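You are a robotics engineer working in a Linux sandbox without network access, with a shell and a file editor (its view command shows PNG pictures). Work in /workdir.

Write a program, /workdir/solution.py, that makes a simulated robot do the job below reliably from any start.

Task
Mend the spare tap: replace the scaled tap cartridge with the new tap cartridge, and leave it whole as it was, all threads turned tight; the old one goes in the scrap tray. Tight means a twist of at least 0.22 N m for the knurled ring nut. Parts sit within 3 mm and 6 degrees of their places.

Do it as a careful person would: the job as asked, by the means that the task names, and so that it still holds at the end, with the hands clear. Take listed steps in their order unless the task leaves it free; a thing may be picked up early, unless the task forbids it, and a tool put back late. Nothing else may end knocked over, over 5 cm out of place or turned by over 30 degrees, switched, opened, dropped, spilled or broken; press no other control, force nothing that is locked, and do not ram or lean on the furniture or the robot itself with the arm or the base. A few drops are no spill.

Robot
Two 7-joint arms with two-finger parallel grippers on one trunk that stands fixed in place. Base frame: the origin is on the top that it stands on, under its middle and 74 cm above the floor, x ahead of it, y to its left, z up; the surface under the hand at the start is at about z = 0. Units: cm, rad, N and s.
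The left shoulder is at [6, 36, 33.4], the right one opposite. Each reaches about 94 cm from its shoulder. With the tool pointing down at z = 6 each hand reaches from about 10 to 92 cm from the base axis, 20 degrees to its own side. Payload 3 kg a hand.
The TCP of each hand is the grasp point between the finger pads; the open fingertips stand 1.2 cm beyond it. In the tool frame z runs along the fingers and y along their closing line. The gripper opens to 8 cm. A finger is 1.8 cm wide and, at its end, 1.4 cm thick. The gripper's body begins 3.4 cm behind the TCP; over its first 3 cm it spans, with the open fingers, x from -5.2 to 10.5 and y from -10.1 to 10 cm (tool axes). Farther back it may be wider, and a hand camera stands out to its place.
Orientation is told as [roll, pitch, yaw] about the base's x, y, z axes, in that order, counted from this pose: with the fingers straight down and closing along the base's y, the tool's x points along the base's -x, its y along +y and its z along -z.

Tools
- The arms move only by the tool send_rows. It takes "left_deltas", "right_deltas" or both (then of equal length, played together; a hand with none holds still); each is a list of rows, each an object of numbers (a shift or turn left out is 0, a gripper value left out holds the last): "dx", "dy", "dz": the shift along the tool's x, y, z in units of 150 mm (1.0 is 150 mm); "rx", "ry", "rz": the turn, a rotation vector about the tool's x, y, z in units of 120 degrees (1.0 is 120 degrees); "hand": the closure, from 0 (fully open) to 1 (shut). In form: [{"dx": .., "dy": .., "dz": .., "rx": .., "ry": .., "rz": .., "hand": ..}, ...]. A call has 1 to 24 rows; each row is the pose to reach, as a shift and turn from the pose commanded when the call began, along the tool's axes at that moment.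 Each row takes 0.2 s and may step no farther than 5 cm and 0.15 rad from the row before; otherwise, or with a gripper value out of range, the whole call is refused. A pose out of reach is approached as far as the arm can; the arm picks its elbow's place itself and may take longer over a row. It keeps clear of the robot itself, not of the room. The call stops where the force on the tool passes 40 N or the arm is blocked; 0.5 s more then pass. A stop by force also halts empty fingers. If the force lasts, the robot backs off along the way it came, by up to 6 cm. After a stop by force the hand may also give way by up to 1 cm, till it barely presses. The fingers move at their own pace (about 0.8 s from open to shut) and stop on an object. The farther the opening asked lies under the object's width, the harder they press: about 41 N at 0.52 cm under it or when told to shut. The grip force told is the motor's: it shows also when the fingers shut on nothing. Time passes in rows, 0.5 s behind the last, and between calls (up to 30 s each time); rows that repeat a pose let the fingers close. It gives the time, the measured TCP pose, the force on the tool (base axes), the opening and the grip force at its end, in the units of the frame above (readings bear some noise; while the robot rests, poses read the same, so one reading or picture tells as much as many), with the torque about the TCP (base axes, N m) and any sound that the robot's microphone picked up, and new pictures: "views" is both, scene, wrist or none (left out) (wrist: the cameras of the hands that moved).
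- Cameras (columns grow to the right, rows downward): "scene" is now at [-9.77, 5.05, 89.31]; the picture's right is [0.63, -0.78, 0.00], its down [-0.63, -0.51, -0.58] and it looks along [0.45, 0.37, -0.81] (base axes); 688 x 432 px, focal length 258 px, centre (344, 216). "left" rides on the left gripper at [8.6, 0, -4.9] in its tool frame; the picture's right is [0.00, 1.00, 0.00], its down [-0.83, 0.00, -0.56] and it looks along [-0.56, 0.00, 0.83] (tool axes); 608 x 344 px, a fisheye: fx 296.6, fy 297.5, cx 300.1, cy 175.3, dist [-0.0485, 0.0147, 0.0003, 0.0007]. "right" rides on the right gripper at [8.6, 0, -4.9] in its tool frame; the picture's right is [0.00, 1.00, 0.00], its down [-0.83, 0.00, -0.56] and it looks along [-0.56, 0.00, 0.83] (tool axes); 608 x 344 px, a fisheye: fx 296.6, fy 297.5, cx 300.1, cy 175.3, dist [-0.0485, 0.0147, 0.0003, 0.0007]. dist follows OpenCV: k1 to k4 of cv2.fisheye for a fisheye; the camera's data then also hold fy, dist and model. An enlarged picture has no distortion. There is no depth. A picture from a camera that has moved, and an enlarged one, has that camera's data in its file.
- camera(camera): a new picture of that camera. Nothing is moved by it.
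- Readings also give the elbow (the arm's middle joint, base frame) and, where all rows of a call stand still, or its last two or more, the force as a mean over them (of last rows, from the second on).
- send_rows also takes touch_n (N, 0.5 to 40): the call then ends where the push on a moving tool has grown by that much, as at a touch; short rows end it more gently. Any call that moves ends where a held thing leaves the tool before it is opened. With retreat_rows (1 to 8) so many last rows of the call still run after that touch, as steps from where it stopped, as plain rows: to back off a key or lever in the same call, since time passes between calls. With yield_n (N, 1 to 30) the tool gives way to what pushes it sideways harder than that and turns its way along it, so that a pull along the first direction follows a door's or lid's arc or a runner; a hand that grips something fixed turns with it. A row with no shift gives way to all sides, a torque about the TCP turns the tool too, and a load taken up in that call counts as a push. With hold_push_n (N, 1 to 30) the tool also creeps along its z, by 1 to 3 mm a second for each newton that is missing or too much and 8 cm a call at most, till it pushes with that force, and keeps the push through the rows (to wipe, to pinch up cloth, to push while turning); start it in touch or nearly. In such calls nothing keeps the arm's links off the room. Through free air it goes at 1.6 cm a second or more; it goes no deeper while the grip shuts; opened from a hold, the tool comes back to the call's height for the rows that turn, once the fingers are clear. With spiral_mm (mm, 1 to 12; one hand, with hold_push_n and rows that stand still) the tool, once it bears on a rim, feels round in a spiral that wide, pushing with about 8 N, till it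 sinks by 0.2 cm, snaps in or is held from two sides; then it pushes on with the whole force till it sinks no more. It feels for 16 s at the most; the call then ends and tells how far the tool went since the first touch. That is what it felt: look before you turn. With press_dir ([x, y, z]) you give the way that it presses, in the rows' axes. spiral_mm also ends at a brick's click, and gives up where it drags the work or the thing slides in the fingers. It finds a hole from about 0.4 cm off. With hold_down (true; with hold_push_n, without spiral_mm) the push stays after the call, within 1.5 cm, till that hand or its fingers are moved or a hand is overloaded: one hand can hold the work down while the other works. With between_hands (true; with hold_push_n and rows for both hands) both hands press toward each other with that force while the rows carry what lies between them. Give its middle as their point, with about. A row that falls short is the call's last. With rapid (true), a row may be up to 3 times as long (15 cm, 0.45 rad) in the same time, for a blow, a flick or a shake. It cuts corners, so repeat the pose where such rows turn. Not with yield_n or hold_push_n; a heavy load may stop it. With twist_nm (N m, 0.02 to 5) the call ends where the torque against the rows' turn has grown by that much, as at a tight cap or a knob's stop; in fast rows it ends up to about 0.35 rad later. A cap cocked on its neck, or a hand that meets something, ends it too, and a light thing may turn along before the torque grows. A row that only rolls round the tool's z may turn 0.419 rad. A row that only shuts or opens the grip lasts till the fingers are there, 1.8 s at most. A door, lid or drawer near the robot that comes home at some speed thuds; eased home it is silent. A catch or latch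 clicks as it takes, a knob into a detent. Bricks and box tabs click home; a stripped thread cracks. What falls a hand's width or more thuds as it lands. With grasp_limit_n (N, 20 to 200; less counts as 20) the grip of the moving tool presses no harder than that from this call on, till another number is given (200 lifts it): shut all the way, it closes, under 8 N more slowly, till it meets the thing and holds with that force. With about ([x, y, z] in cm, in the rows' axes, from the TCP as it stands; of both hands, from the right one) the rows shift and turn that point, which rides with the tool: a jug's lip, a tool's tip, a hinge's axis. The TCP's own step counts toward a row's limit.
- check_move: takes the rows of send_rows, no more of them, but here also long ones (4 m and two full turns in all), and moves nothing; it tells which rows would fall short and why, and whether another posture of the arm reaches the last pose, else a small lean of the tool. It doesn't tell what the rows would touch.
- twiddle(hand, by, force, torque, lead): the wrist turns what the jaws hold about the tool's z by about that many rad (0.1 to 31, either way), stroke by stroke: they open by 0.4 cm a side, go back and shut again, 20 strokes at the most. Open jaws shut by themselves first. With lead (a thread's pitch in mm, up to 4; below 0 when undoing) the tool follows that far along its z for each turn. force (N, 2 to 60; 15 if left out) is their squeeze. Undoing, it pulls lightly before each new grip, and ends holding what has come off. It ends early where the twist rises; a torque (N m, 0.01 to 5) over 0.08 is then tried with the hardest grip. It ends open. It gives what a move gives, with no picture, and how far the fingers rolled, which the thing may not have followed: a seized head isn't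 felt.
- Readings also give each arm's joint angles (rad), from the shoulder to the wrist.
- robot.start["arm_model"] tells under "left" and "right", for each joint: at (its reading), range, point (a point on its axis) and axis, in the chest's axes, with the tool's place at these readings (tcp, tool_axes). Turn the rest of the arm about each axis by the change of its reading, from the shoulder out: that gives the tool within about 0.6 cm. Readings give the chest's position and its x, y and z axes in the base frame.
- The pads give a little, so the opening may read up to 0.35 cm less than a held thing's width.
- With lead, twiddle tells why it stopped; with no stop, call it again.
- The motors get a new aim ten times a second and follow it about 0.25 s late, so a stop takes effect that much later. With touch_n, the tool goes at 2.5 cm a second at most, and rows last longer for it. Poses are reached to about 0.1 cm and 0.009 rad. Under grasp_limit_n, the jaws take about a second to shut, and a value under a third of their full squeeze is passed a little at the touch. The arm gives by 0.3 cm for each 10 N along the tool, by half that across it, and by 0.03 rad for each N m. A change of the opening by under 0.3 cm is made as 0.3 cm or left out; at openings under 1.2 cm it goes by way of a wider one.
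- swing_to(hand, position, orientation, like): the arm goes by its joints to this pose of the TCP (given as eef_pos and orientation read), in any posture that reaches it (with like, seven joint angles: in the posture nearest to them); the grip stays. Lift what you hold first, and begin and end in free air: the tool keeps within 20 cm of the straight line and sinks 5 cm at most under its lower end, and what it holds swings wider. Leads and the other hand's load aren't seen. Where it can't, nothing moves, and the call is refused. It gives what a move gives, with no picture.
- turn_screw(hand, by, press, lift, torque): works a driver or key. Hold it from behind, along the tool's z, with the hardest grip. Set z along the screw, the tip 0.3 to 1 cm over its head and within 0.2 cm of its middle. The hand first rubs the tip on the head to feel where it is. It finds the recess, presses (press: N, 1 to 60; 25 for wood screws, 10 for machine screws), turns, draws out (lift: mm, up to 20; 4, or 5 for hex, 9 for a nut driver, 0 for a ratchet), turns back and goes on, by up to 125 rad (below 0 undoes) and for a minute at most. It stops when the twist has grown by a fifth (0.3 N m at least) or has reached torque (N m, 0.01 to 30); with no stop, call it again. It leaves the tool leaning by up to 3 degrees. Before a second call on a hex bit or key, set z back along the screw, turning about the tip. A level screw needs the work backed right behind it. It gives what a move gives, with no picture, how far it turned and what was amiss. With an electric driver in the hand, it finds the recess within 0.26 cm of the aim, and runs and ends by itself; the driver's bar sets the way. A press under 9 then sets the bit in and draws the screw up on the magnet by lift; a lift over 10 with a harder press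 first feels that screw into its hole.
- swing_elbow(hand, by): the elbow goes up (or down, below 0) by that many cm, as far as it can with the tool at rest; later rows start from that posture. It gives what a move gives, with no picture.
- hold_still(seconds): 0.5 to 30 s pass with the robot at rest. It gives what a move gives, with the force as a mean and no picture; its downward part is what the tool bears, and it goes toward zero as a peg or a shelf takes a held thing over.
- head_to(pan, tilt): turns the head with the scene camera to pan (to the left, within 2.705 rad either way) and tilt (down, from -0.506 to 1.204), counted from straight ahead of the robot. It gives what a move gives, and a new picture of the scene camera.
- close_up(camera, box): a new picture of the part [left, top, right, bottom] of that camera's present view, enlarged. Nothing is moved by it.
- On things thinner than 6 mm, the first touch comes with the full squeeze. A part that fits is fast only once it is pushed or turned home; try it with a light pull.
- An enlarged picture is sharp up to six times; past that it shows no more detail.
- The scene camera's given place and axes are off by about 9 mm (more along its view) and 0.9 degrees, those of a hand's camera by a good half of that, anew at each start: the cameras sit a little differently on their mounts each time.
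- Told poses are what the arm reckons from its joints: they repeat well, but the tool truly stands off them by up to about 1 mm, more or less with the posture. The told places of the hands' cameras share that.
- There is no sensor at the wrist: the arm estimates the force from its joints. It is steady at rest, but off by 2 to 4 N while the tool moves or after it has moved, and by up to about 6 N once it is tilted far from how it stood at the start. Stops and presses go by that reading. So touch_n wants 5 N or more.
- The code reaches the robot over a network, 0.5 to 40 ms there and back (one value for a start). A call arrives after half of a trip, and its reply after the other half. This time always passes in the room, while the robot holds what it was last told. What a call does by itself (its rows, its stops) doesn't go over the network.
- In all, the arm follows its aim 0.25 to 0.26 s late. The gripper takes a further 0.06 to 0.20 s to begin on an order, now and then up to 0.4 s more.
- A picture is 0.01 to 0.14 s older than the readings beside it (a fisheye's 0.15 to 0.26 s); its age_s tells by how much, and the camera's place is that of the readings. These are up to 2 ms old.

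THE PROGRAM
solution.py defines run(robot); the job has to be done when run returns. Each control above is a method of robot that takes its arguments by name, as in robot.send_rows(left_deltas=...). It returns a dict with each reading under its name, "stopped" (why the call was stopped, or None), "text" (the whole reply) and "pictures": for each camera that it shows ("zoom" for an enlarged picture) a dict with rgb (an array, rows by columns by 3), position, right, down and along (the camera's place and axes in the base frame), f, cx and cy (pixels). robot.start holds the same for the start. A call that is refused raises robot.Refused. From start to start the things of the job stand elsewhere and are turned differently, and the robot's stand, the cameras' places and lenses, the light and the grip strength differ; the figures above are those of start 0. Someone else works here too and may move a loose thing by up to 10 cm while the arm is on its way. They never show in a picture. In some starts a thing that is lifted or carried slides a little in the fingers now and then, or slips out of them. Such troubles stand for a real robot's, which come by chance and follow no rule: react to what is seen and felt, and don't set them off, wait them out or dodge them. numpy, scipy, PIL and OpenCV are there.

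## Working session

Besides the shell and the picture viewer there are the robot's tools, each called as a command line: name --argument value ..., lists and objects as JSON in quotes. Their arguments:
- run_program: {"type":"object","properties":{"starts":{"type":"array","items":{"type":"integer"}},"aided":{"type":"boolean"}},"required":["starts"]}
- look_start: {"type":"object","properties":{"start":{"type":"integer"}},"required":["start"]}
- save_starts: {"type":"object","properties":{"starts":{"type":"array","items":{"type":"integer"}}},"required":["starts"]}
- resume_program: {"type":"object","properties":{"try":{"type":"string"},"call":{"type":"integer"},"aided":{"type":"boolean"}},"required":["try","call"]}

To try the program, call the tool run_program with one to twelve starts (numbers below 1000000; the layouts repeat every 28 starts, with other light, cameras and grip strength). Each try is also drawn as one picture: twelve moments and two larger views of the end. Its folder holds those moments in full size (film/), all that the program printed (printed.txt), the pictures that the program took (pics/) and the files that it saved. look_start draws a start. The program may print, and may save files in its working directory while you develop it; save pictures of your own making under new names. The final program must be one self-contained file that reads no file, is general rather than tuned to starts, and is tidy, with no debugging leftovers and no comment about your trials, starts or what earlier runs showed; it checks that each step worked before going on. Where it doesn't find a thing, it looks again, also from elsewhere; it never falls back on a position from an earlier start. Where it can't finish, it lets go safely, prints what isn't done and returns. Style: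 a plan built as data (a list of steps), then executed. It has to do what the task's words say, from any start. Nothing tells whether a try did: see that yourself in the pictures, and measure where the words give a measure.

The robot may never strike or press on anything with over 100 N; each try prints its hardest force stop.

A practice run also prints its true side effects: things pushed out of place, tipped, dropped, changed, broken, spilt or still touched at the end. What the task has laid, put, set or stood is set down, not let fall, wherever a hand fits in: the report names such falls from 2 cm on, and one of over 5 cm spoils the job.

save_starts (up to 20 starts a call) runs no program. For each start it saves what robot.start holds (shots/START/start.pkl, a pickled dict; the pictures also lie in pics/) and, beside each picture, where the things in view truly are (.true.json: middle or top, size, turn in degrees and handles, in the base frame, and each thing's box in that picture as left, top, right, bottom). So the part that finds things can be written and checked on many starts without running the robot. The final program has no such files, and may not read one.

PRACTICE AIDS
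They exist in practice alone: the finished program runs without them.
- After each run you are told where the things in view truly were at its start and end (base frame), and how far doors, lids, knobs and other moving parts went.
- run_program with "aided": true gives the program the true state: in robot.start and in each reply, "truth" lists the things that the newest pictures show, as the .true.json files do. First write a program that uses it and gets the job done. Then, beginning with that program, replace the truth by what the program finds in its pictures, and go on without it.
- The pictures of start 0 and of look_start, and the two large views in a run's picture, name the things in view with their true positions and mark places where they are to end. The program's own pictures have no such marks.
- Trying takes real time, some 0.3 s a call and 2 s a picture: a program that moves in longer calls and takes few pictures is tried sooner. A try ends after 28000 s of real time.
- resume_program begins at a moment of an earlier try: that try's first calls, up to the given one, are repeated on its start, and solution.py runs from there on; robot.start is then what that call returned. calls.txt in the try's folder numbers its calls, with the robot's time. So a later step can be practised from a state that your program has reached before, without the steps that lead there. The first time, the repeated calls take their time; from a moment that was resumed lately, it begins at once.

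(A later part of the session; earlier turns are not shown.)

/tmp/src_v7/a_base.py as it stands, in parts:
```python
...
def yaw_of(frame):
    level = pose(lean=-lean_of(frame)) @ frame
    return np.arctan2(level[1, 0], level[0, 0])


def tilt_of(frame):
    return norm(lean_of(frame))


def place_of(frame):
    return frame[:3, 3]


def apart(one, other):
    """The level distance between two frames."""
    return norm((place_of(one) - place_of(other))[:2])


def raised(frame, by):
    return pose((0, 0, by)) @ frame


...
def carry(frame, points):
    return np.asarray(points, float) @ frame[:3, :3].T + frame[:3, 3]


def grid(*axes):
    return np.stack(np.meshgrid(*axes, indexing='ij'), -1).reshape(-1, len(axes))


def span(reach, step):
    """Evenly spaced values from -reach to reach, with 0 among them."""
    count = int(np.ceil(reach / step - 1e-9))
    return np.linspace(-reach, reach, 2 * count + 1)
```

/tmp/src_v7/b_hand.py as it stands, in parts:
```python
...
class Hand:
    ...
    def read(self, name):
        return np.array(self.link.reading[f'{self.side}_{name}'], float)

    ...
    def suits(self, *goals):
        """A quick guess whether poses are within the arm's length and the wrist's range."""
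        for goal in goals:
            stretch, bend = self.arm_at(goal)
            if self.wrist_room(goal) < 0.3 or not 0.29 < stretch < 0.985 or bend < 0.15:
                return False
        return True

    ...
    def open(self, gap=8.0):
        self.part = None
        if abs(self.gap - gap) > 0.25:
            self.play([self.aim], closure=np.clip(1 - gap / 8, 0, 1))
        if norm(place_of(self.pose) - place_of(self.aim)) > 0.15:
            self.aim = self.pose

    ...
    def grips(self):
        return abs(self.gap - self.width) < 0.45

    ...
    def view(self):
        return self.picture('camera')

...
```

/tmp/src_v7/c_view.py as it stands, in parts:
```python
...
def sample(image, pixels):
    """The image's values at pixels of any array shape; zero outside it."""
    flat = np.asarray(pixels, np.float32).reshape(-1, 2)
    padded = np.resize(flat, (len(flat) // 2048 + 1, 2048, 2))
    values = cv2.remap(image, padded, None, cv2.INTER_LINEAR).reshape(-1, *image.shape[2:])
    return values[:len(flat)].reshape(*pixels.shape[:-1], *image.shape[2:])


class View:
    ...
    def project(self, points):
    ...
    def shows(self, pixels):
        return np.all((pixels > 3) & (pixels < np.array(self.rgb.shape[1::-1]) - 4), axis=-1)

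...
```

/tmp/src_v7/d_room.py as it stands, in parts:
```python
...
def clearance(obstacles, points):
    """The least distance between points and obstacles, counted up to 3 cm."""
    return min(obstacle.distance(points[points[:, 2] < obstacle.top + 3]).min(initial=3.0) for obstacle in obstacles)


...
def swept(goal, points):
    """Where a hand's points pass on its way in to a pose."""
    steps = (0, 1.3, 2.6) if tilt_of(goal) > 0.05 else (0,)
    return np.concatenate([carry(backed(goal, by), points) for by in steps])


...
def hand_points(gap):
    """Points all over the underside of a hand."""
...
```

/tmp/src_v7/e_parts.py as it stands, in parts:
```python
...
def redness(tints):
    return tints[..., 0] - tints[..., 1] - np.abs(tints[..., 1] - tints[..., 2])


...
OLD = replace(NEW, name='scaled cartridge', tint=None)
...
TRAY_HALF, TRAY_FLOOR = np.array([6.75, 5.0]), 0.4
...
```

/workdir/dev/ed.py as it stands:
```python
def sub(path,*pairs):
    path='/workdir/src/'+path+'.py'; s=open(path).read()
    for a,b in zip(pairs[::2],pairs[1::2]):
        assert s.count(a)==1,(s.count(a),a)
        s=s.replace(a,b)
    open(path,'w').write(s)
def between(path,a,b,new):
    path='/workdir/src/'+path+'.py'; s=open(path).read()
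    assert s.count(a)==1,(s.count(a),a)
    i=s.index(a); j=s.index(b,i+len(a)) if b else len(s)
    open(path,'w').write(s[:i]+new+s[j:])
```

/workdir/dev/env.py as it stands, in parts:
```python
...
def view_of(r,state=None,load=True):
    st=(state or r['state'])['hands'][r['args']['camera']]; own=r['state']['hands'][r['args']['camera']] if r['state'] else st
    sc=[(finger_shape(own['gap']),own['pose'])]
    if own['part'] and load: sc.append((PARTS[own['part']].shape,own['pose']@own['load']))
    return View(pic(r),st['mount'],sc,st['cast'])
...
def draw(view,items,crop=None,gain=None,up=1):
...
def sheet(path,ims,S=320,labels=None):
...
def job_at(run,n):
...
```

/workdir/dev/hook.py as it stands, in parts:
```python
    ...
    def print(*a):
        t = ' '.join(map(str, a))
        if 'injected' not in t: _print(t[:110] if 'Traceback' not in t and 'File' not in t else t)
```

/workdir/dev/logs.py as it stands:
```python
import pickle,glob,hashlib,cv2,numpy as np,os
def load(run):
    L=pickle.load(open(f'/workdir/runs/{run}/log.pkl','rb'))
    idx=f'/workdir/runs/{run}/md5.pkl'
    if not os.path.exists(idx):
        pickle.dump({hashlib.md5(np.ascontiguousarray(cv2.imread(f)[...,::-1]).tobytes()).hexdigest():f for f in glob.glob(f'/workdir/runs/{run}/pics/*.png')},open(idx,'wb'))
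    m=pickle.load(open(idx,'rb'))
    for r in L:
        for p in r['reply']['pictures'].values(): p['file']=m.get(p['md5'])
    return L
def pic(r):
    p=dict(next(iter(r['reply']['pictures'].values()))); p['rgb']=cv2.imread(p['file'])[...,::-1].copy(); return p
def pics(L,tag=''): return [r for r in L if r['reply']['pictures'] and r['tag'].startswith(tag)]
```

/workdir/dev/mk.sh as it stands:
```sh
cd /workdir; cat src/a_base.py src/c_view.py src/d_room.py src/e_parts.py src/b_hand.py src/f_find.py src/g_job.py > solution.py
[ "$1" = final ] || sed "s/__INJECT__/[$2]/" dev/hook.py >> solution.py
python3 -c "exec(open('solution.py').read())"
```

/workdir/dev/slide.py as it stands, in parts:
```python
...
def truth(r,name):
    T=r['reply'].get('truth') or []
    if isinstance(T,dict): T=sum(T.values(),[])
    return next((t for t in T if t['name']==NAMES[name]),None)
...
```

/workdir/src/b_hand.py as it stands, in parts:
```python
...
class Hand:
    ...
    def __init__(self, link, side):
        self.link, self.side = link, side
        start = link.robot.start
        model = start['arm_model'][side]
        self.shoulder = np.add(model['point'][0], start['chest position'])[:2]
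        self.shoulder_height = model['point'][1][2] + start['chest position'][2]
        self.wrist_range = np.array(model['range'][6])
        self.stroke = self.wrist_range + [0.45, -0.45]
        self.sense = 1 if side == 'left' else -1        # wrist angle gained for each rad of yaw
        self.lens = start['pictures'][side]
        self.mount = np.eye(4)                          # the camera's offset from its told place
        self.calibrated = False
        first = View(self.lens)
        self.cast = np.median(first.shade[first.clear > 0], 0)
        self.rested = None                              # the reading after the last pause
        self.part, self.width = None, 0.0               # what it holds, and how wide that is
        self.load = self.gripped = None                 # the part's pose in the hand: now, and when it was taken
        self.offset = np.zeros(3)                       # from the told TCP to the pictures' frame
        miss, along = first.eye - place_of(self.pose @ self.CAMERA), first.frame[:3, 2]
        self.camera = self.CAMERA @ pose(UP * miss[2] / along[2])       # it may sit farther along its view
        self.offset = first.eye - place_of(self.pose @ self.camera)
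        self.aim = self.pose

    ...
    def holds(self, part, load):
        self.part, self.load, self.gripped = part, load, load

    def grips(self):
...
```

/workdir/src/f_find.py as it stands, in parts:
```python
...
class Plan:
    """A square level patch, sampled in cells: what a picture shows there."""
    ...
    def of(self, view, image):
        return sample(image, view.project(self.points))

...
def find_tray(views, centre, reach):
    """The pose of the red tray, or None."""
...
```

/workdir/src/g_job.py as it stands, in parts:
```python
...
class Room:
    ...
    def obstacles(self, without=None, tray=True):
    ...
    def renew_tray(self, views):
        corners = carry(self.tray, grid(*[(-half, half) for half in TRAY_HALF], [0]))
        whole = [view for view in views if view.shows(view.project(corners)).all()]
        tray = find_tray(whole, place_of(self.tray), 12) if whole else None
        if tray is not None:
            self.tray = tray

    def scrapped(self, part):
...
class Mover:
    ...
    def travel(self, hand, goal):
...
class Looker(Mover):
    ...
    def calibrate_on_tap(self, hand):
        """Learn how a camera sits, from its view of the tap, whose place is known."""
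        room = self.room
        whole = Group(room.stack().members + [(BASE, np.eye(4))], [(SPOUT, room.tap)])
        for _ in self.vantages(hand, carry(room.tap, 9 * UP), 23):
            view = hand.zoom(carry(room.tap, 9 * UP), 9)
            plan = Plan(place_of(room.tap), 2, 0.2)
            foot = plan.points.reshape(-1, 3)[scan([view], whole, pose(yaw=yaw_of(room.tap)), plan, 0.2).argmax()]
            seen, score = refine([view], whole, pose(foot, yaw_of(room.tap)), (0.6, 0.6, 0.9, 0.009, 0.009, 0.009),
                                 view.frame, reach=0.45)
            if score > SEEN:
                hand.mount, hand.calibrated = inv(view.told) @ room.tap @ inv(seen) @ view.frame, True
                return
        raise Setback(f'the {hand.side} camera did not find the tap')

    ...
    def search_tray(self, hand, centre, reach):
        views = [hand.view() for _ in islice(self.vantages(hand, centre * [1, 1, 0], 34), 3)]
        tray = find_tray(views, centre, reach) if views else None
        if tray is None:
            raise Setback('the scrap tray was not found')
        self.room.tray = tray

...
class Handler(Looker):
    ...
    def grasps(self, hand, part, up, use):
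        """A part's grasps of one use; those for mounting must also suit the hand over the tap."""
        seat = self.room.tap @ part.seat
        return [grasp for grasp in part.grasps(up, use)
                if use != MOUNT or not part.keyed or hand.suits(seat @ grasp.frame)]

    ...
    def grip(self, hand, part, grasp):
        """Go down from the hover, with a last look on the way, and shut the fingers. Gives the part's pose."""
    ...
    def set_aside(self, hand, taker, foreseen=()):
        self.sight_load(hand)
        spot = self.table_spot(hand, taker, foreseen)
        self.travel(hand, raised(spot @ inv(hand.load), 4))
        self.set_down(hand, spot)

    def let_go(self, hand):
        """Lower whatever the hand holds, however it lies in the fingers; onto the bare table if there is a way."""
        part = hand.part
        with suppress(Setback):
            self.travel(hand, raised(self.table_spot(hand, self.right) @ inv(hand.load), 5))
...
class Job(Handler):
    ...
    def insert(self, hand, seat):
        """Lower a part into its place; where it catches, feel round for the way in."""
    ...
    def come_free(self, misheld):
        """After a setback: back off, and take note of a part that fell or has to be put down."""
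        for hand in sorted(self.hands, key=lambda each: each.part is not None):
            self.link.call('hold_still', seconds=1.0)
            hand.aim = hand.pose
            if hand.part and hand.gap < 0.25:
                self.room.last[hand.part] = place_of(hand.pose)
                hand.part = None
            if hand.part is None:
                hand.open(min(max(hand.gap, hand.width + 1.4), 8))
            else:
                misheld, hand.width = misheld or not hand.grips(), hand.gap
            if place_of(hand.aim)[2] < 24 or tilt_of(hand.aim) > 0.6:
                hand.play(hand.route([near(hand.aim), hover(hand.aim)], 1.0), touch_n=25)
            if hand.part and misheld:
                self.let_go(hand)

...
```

```bash
cd /workdir && head -c 700 runs/034_start22/printed.txt; python - <<'E'
exec(open('/workdir/dev/env.py').read())
from slide import truth
L=load('034_start22')
for r in L[93:101]:
    rep=r['reply']
    if 'left_eef_pos' in rep: print(r['n'],r['name'],{k:v for k,v in r['args'].items() if 'deltas' not in k},np.round(rep['left_eef_pos'],1),np.round(rep['left_orientation'],1),rep['left_finger_gap'],np.round(rep['left_contact_force']),(rep.get('stopped') or '')[:70])
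print(L[97]['state']['tap'][:3,3]); 
for r in L[60:125]:
    t=truth(r,'new cartridge')
    if t and r['name']!='hold_still': print(r['n'],t['centre'],t['tilt'],end='; ')
E
```

```text
DRAG new ca 68 [26.0, 41.9, 4.2] t0 -> [26.5, 41.0, 4.2] t0 [np.float64(7.5)]
DRAG new ca 93 [26.5, 41.0, 4.2] t0 -> [26.5, 41.0, 4.2] t0 [np.float64(7.5)]
new: no hand can get at the new cartridge
DRAG new ca 120 [26.5, 41.0, 4.2] t0 -> [26.5, 41.0, 4.2] t0 [np.float64(7.5)]
DRAG new ca 145 [26.5, 41.0, 4.2] t0 -> [26.5, 41.0, 4.2] t0 [np.float64(7.5)]
new: no hand can get at the new cartridge
DRAG new ca 177 [26.5, 41.0, 4.2] t0 -> [26.5, 41.0, 4.2] t0 [np.float64(7.5)]
DRAG new ca 204 [26.5, 41.0, 4.2] t0 -> [26.5, 41.0, 4.2] t0 [np.float64(6.0)]
new: no hand can get at the new cartridge
DRAG new ca 235 [26.5, 41.0, 4.2] t0 -> [24.6, 46.1, 1.9] t90 [np.float64(7.5)]
DRAG new ca 264 [24.6,95 swing_elbow {'hand': 'left', 'by': 15} [30.  65.9 50. ] [0. 0. 0.] 8.0 [ 1.  0. -1.] 
97 send_rows {} [30.5 43.9 15.7] [0.  0.9 1.9] 8.0 [ 3.  3. -1.] 
98 send_rows {'touch_n': 6} [30.4 43.8  9.5] [0.  0.9 1.9] 8.0 [3. 2. 0.] stopped in row 23 (left hand): the force on the tool changed by as muc
99 send_rows {'hold_push_n': 6} [27.4 44.2  7.8] [-0.1  0.9  1.9] 8.0 [5. 1. 0.] stopped in row 16 (left hand): the force on the tool passed its limit 
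100 send_rows {} [27.4 44.2 15.8] [-0.1  0.9  1.9] 8.0 [ 2.  2. -3.] 
[30.6  30.47  0.  ]
62 [26.0, 41.9, 4.2] 0; 63 [26.0, 41.9, 4.2] 0; 64 [26.0, 41.9, 4.2] 0; 65 [26.0, 41.9, 4.2] 0; 66 [26.0, 41.9, 4.2] 0; 67 [26.0, 41.9, 4.2] 0; 68 [26.0, 41.9, 4.2] 0; 69 [26.0, 41.9, 4.2] 0; 70 [26.0, 41.9, 4.2] 0; 71 [26.0, 41.9, 4.2] 0; 72 [26.0, 41.9, 4.2] 0; 73 [26.0, 41.9, 4.2] 0; 74 [26.5, 41.0, 4.2] 0; 75 [26.5, 41.0, 4.2] 0; 76 [26.5, 41.0, 4.2] 0; 77 [26.5, 41.0, 4.2] 0; 78 [26.5, 41.0, 4.2] 0; 79 [26.5, 41.0, 4.2] 0; 80 [26.5, 41.0, 4.2] 0; 81 [26.5, 41.0, 4.2] 0; 83 [26.5, 41.0, 4.2] 0; 84 [26.5, 41.0, 4.2] 0; 85 [26.5, 41.0, 4.2] 0; 86 [26.5, 41.0, 4.2] 0; 88 [26.5, 41.0, 4.2] 0; 89 [26.5, 41.0, 4.2] 0; 90 [26.5, 41.0, 4.2] 0; 91 [26.5, 41.0, 4.2] 0; 92 [26.5, 41.0, 4.2] 0; 93 [26.5, 41.0, 4.2] 0; 94 [26.5, 41.0, 4.2] 0; 95 [26.5, 41.0, 4.2] 0; 96 [26.5, 41.0, 4.2] 0; 97 [26.5, 41.0, 4.2] 0; 98 [26.5, 41.0, 4.2] 0; 99 [26.5, 41.0, 4.2] 0; 100 [26.5, 41.0, 4.2] 0; 101 [26.5, 41.0, 4.2] 0; 102 [26.5, 41.0, 4.2] 0; 103 [26.5, 41.0, 4.2] 0; 104 [26.5, 41.0, 4.2] 0; 105 [26.5, 41.0, 4.2] 0; 106 [26.5, 41.0, 4.2] 0; 108 [26.5, 41.0, 4.2] 0; 109 [26.5, 41.0, 4.2] 0; 110 [26.5, 41.0, 4.2] 0; 111 [26.5, 41.0, 4.2] 0; 113 [26.5, 41.0, 4.2] 0; 116 [26.5, 41.0, 4.2] 0; 117 [26.5, 41.0, 4.2] 0; 118 [26.5, 41.0, 4.2] 0; 119 [26.5, 41.0, 4.2] 0; 120 [26.5, 41.0, 4.2] 0; 121 [26.5, 41.0, 4.2] 0; 122 [26.5, 41.0, 4.2] 0; 123 [26.5, 41.0, 4.2] 0; 124 [26.5, 41.0, 4.2] 0; 125 [26.5, 41.0, 4.2] 0; 
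```

```bash
cd /workdir && python - <<'E'
exec(open('/workdir/dev/env.py').read())
from slide import truth
L=load('034_start24')
last=None
for r in L:
    st=r['state']
    if st and st['tray'] is not None:
        t=st['tray']
        if last is None or not np.allclose(t,last):
            T=r['reply'].get('truth') or []
            print(r['n'],place_of(t).round(1)[:2],round(np.degrees(yaw_of(t))),end='; '); last=t
job=job_at('034_start24',1488); room=job.room; part=OLD; frame=room.loose[part]; obstacles=room.obstacles(part)
print()
print(carry(frame,[[0,0,0],[0,0,8]]))
for g in job.grasps(job.right,part,frame[2,:3],2):
    goal=frame@g.frame
    if tilt_of(goal)<0.15:
        pts=hand_points(g.grip.width+1.6)
        d=[clearance([o],swept(goal,pts)) for o in obstacles]
        print(g.grip.height,place_of(goal).round(1),round(yaw_of(goal),1),round(tilt_of(goal),2),'low',carry(goal,pts)[:,2].min().round(2),job.right.suits(goal),np.argmin(d),round(min(d),2))
E
```

```text
50 [27.5 17.5] 152; 130 [26.2 19.3] 60; 178 [28.5 17.8] 77; 301 [28. 18.] 152; 401 [27.7 17.8] 152; 446 [27.5 18. ] 152; 493 [27.7 17.8] 152; 535 [27.7 18. ] 152; 575 [24.7 19.8] 155; 627 [25.2 20. ] 158; 773 [24.7 19.5] 158; 804 [24.5 19. ] 155; 903 [25.  19.5] 155; 1028 [25.5 19.5] 155; 1108 [25.  19.5] 155; 1177 [24.7 19.5] 155; 1231 [25.  19.8] 158; 1272 [24.2 19.8] 155; 1336 [25.5 18.5] 155; 1435 [25.  19.5] 158; 1459 [25.2 19.5] 158; 1686 [25.  19.3] 158; 1713 [25.2 19.5] 158; 1744 [25.2 19.3] 158; 1763 [25.  19.3] 158; 1910 [25.2 19.5] 158; 2020 [25.  19.3] 155; 2124 [25.7 19.8] 158; 2423 [28.2 18.5] 172; 
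[[16.44 25.74  1.81]
 [15.94 17.76  1.71]]
5.5 [16.1 20.3  1.7] 1.5 0.1 low 0.46 True 15 -0.23
5.5 [16.1 20.2  2.3] 1.5 0.1 low 1.05 True 15 -0.2
5.5 [16.1 20.3  1.7] 1.5 0.0 low 0.54 True 15 -0.22
5.5 [16.1 20.3  2.3] 1.5 0.0 low 1.14 True 15 -0.22
5.5 [16.1 20.3  1.7] 1.5 0.1 low 0.46 True 15 -0.26
5.5 [16.1 20.3  2.3] 1.5 0.1 low 1.06 True 15 -0.24
5.5 [16.1 20.3  1.7] -1.6 0.1 low 0.46 True 15 -0.26
5.5 [16.1 20.3  2.3] -1.6 0.1 low 1.06 True 15 -0.24
5.5 [16.1 20.3  1.7] -1.6 0.0 low 0.54 True 15 -0.22
5.5 [16.1 20.3  2.3] -1.6 0.0 low 1.14 True 15 -0.22
5.5 [16.1 20.3  1.7] -1.6 0.1 low 0.46 True 15 -0.23
5.5 [16.1 20.2  2.3] -1.6 0.1 low 1.05 True 15 -0.2
2.3 [16.3 23.4  1.8] 1.5 0.1 low 0.49 True 15 -0.23
2.3 [16.3 23.4  2.4] 1.5 0.1 low 1.09 True 15 -0.21
2.3 [16.3 23.4  1.8] 1.5 0.0 low 0.58 True 6 -0.27
2.3 [16.3 23.4  2.4] 1.5 0.0 low 1.18 True 6 -0.27
2.3 [16.3 23.4  1.8] 1.5 0.1 low 0.5 True 6 -0.72
2.3 [16.3 23.5  2.4] 1.5 0.1 low 1.09 True 6 -0.65
2.3 [16.3 23.4  1.8] -1.6 0.1 low 0.5 True 6 -0.72
2.3 [16.3 23.5  2.4] -1.6 0.1 low 1.09 True 6 -0.65
2.3 [16.3 23.4  1.8] -1.6 0.0 low 0.58 True 6 -0.27
2.3 [16.3 23.4  2.4] -1.6 0.0 low 1.18 True 6 -0.27
2.3 [16.3 23.4  1.8] -1.6 0.1 low 0.49 True 15 -0.23
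2.3 [16.3 23.4  2.4] -1.6 0.1 low 1.09 True 15 -0.21
0.9 [16.4 24.8  1.8] 1.5 0.1 low 0.51 True 6 -1.31
0.9 [16.4 24.8  2.4] 1.5 0.1 low 1.11 True 6 -0.9
0.9 [16.4 24.8  1.8] 1.5 0.0 low 0.59 True 6 -1.66
0.9 [16.4 24.8  2.4] 1.5 0.0 low 1.19 True 6 -1.2
0.9 [16.4 24.8  1.8] 1.5 0.1 low 0.51 True 6 -1.98
0.9 [16.4 24.9  2.4] 1.5 0.1 low 1.11 True 6 -1.54
0.9 [16.4 24.8  1.8] -1.6 0.1 low 0.51 True 6 -1.98
0.9 [16.4 24.9  2.4] -1.6 0.1 low 1.11 True 6 -1.54
0.9 [16.4 24.8  1.8] -1.6 0.0 low 0.59 True 6 -1.66
0.9 [16.4 24.8  2.4] -1.6 0.0 low 1.19 True 6 -1.2
0.9 [16.4 24.8  1.8] -1.6 0.1 low 0.51 True 6 -1.31
0.9 [16.4 24.8  2.4] -1.6 0.1 low 1.11 True 6 -0.9
```

```bash
cd /workdir && python - <<'E'
exec(open('/workdir/dev/env.py').read())
L=load('034_start24')
rs=[r for r in L[555:576] if r['name'] in('close_up','camera')]
ims=[];lab=[]
for r in rs[-3:]:
    v=view_of(r); ims.append(draw(v,[])); lab.append(str(r['n']))
    plan=Plan((27.6,17.8,1.4),21,0.1)
    red=plan.of(v,redness(v.shade)); im=plan.of(v,v.rgb)[...,::-1]
    ims.append(np.clip(im*1.5,0,255).astype(np.uint8)); lab.append('plan')
    ims.append(cv2.applyColorMap(np.uint8(np.clip(red*255/0.8,0,255)),cv2.COLORMAP_JET)); lab.append('red 0..0.8')
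    ims.append(cv2.applyColorMap(np.uint8(np.clip(plan.of(v,redness(v.tints))*255/0.8,0,255)),cv2.COLORMAP_JET)); lab.append('red tints')
    print(v.cast)
sheet('/tmp/a.png',ims,320,lab)
E
```

```text
[4.97 4.88 4.68]
[4.97 4.88 4.68]
[4.97 4.88 4.68]
```

View /tmp/a.png

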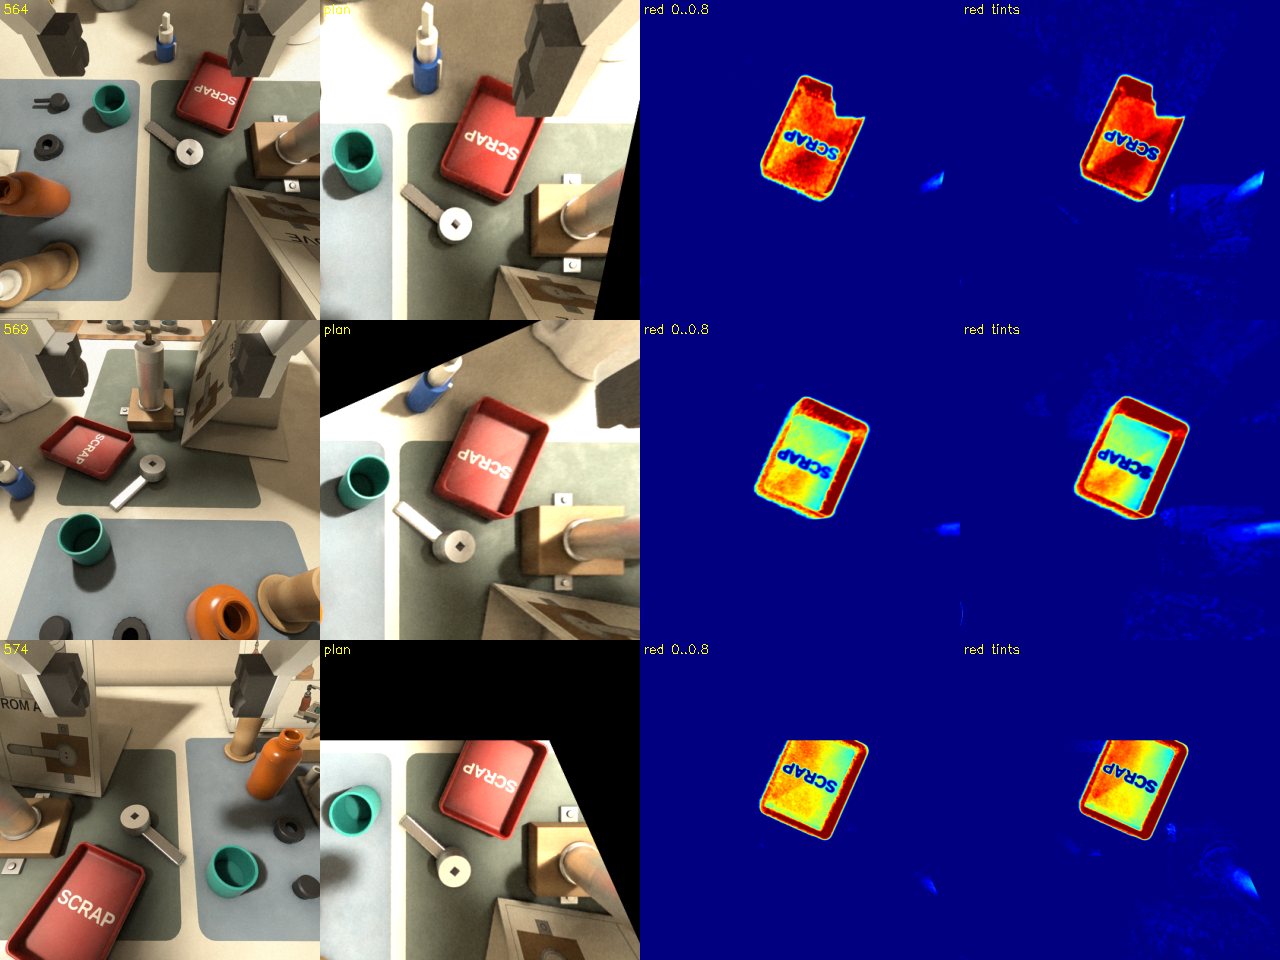

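```bash
cd /workdir && cat > dev/t_tray.py <<'E'
"""Tray estimates against the truth."""
exec(open('/workdir/dev/env.py').read())
import glob,os
runs=sorted(os.path.basename(p) for pre in sys.argv[1:] for p in glob.glob(f'/workdir/runs/{pre}*'))
bad=[];tot=0
for run in runs:
    try: L=load(run)
    except Exception: continue
    last=None; true=None
    for r in L:
        st=r['state']
        if st and st['tray'] is not None:
            t=st['tray']
            if last is None or not np.allclose(t,last):
                last=t; tot+=1
                if true is not None:
                    d=norm(place_of(t)[:2]-true['centre'][:2]); dy=abs((np.degrees(yaw_of(t))-true['yaw']+90)%180-90)
                    if d>1.2 or dy>10: print(run,r['n'],L[r['n']-2]['tag'].split('/')[-1],round(d,1),round(dy))
        T=r['reply'].get('truth') or []
        if isinstance(T,dict): T=sum(T.values(),[])
        for x in T:
            if x['name']=='scrap tray' and 'centre' in x: true=x
print(tot)
E
python dev/t_tray.py 030 031 032 034 | tail -30
```

```text
032_start73 280 search:new cartridge 2.0 89
034_start24 130 search:new cartridge 2.0 88
034_start24 178 search:new cartridge 0.9 75
034_start26 2758 search:scaled cartridge 1.9 88
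034_start26 2853 search:scaled cartridge 2.3 88
034_start26 3009 search:scaled cartridge 2.6 88
034_start64 168 search:new cartridge 2.4 88
220
```

```bash
cd /workdir && python - <<'E'
exec(open('/workdir/dev/env.py').read())
ims=[];lab=[]
for run,n in (('032_start73',280),('034_start24',130),('034_start26',2758),('034_start64',168)):
    L=load(run)
    rs=[r for r in L[n-25:n-1] if r['name'] in('close_up','camera')][-3:]
    old=L[n-2]['state']['tray']
    corners = carry(old, grid(*[(-half, half) for half in TRAY_HALF], [0]))
    for r in rs:
        v=view_of(r)
        if v.shows(v.project(corners)).all():
            plan=Plan(place_of(old)+[0,0,1.4],16,0.1)
            im=plan.of(v,v.rgb)[...,::-1]*(0.5+0.5*plan.of(v,v.clear)[...,None])
            ims.append(np.clip(im*1.5,0,255).astype(np.uint8)); lab.append(f"{run} {r['n']}")
sheet('/tmp/a.png',ims,260,lab)
E
```

```text
(no output)
```

View /tmp/a.png

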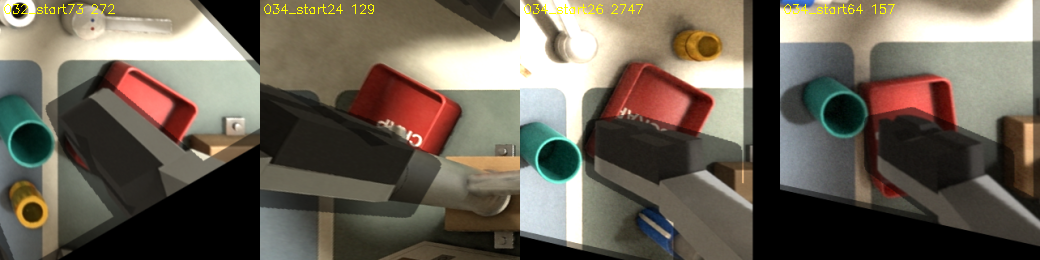

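```bash
cd /workdir && python - <<'E'
import sys; sys.path.insert(0,'dev')
from ed import *
sub('g_job','''        corners = carry(self.tray, grid(*[(-half, half) for half in TRAY_HALF], [0]))
        whole = [view for view in views if view.shows(view.project(corners)).all()]
        tray = find_tray(whole, place_of(self.tray), 12) if whole else None
        if tray is not None:
            self.tray = tray
''','''        floor = carry(self.tray, grid(*[span(half + 1, 1) for half in TRAY_HALF], [TRAY_FLOOR]))
        shown = np.max([sample(view.clear, view.project(floor)) for view in views], 0).mean()
        tray = find_tray(views, place_of(self.tray), 12) if shown > 0.9 else None
        if tray is not None:
            self.tray = tray
''','''            self.travel(hand, raised(spot @ inv(hand.load), 4))
            tray = find_tray([hand.view()], place_of(before), 12)
            if tray is not None and apart(tray, before) < 0.8:
                return spot
            self.search_tray(hand, place_of(before), 14)
''','''            self.travel(hand, raised(spot @ inv(hand.load), 4))
            tray = find_tray([hand.view()], place_of(before), 12)
            if confirmed or tray is not None and apart(tray, before) < 0.8:
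                return spot
            self.search_tray(hand, place_of(before), 14)
            confirmed = apart(room.tray, before) < 0.8
''','''        room = self.room
        for _ in range(4):
            before = room.tray
''','''        room, confirmed = self.room, False
        for _ in range(4):
            before = room.tray
''','''                misheld, hand.width = misheld or not hand.grips(), hand.gap
''','''                hand.hitches += 1
                misheld, hand.width = misheld or hand.hitches > 1 or not hand.grips(), hand.gap
''')
sub('b_hand','''        self.part, self.load, self.gripped = part, load, load
''','''        self.part, self.load, self.gripped, self.hitches = part, load, load, 0
''','''        self.offset = np.zeros(3)    ''','''        self.hitches = 0                                # setbacks since it was taken
        self.offset = np.zeros(3)    ''')
E
sh dev/mk.sh dev
```

```text
(no output)
```

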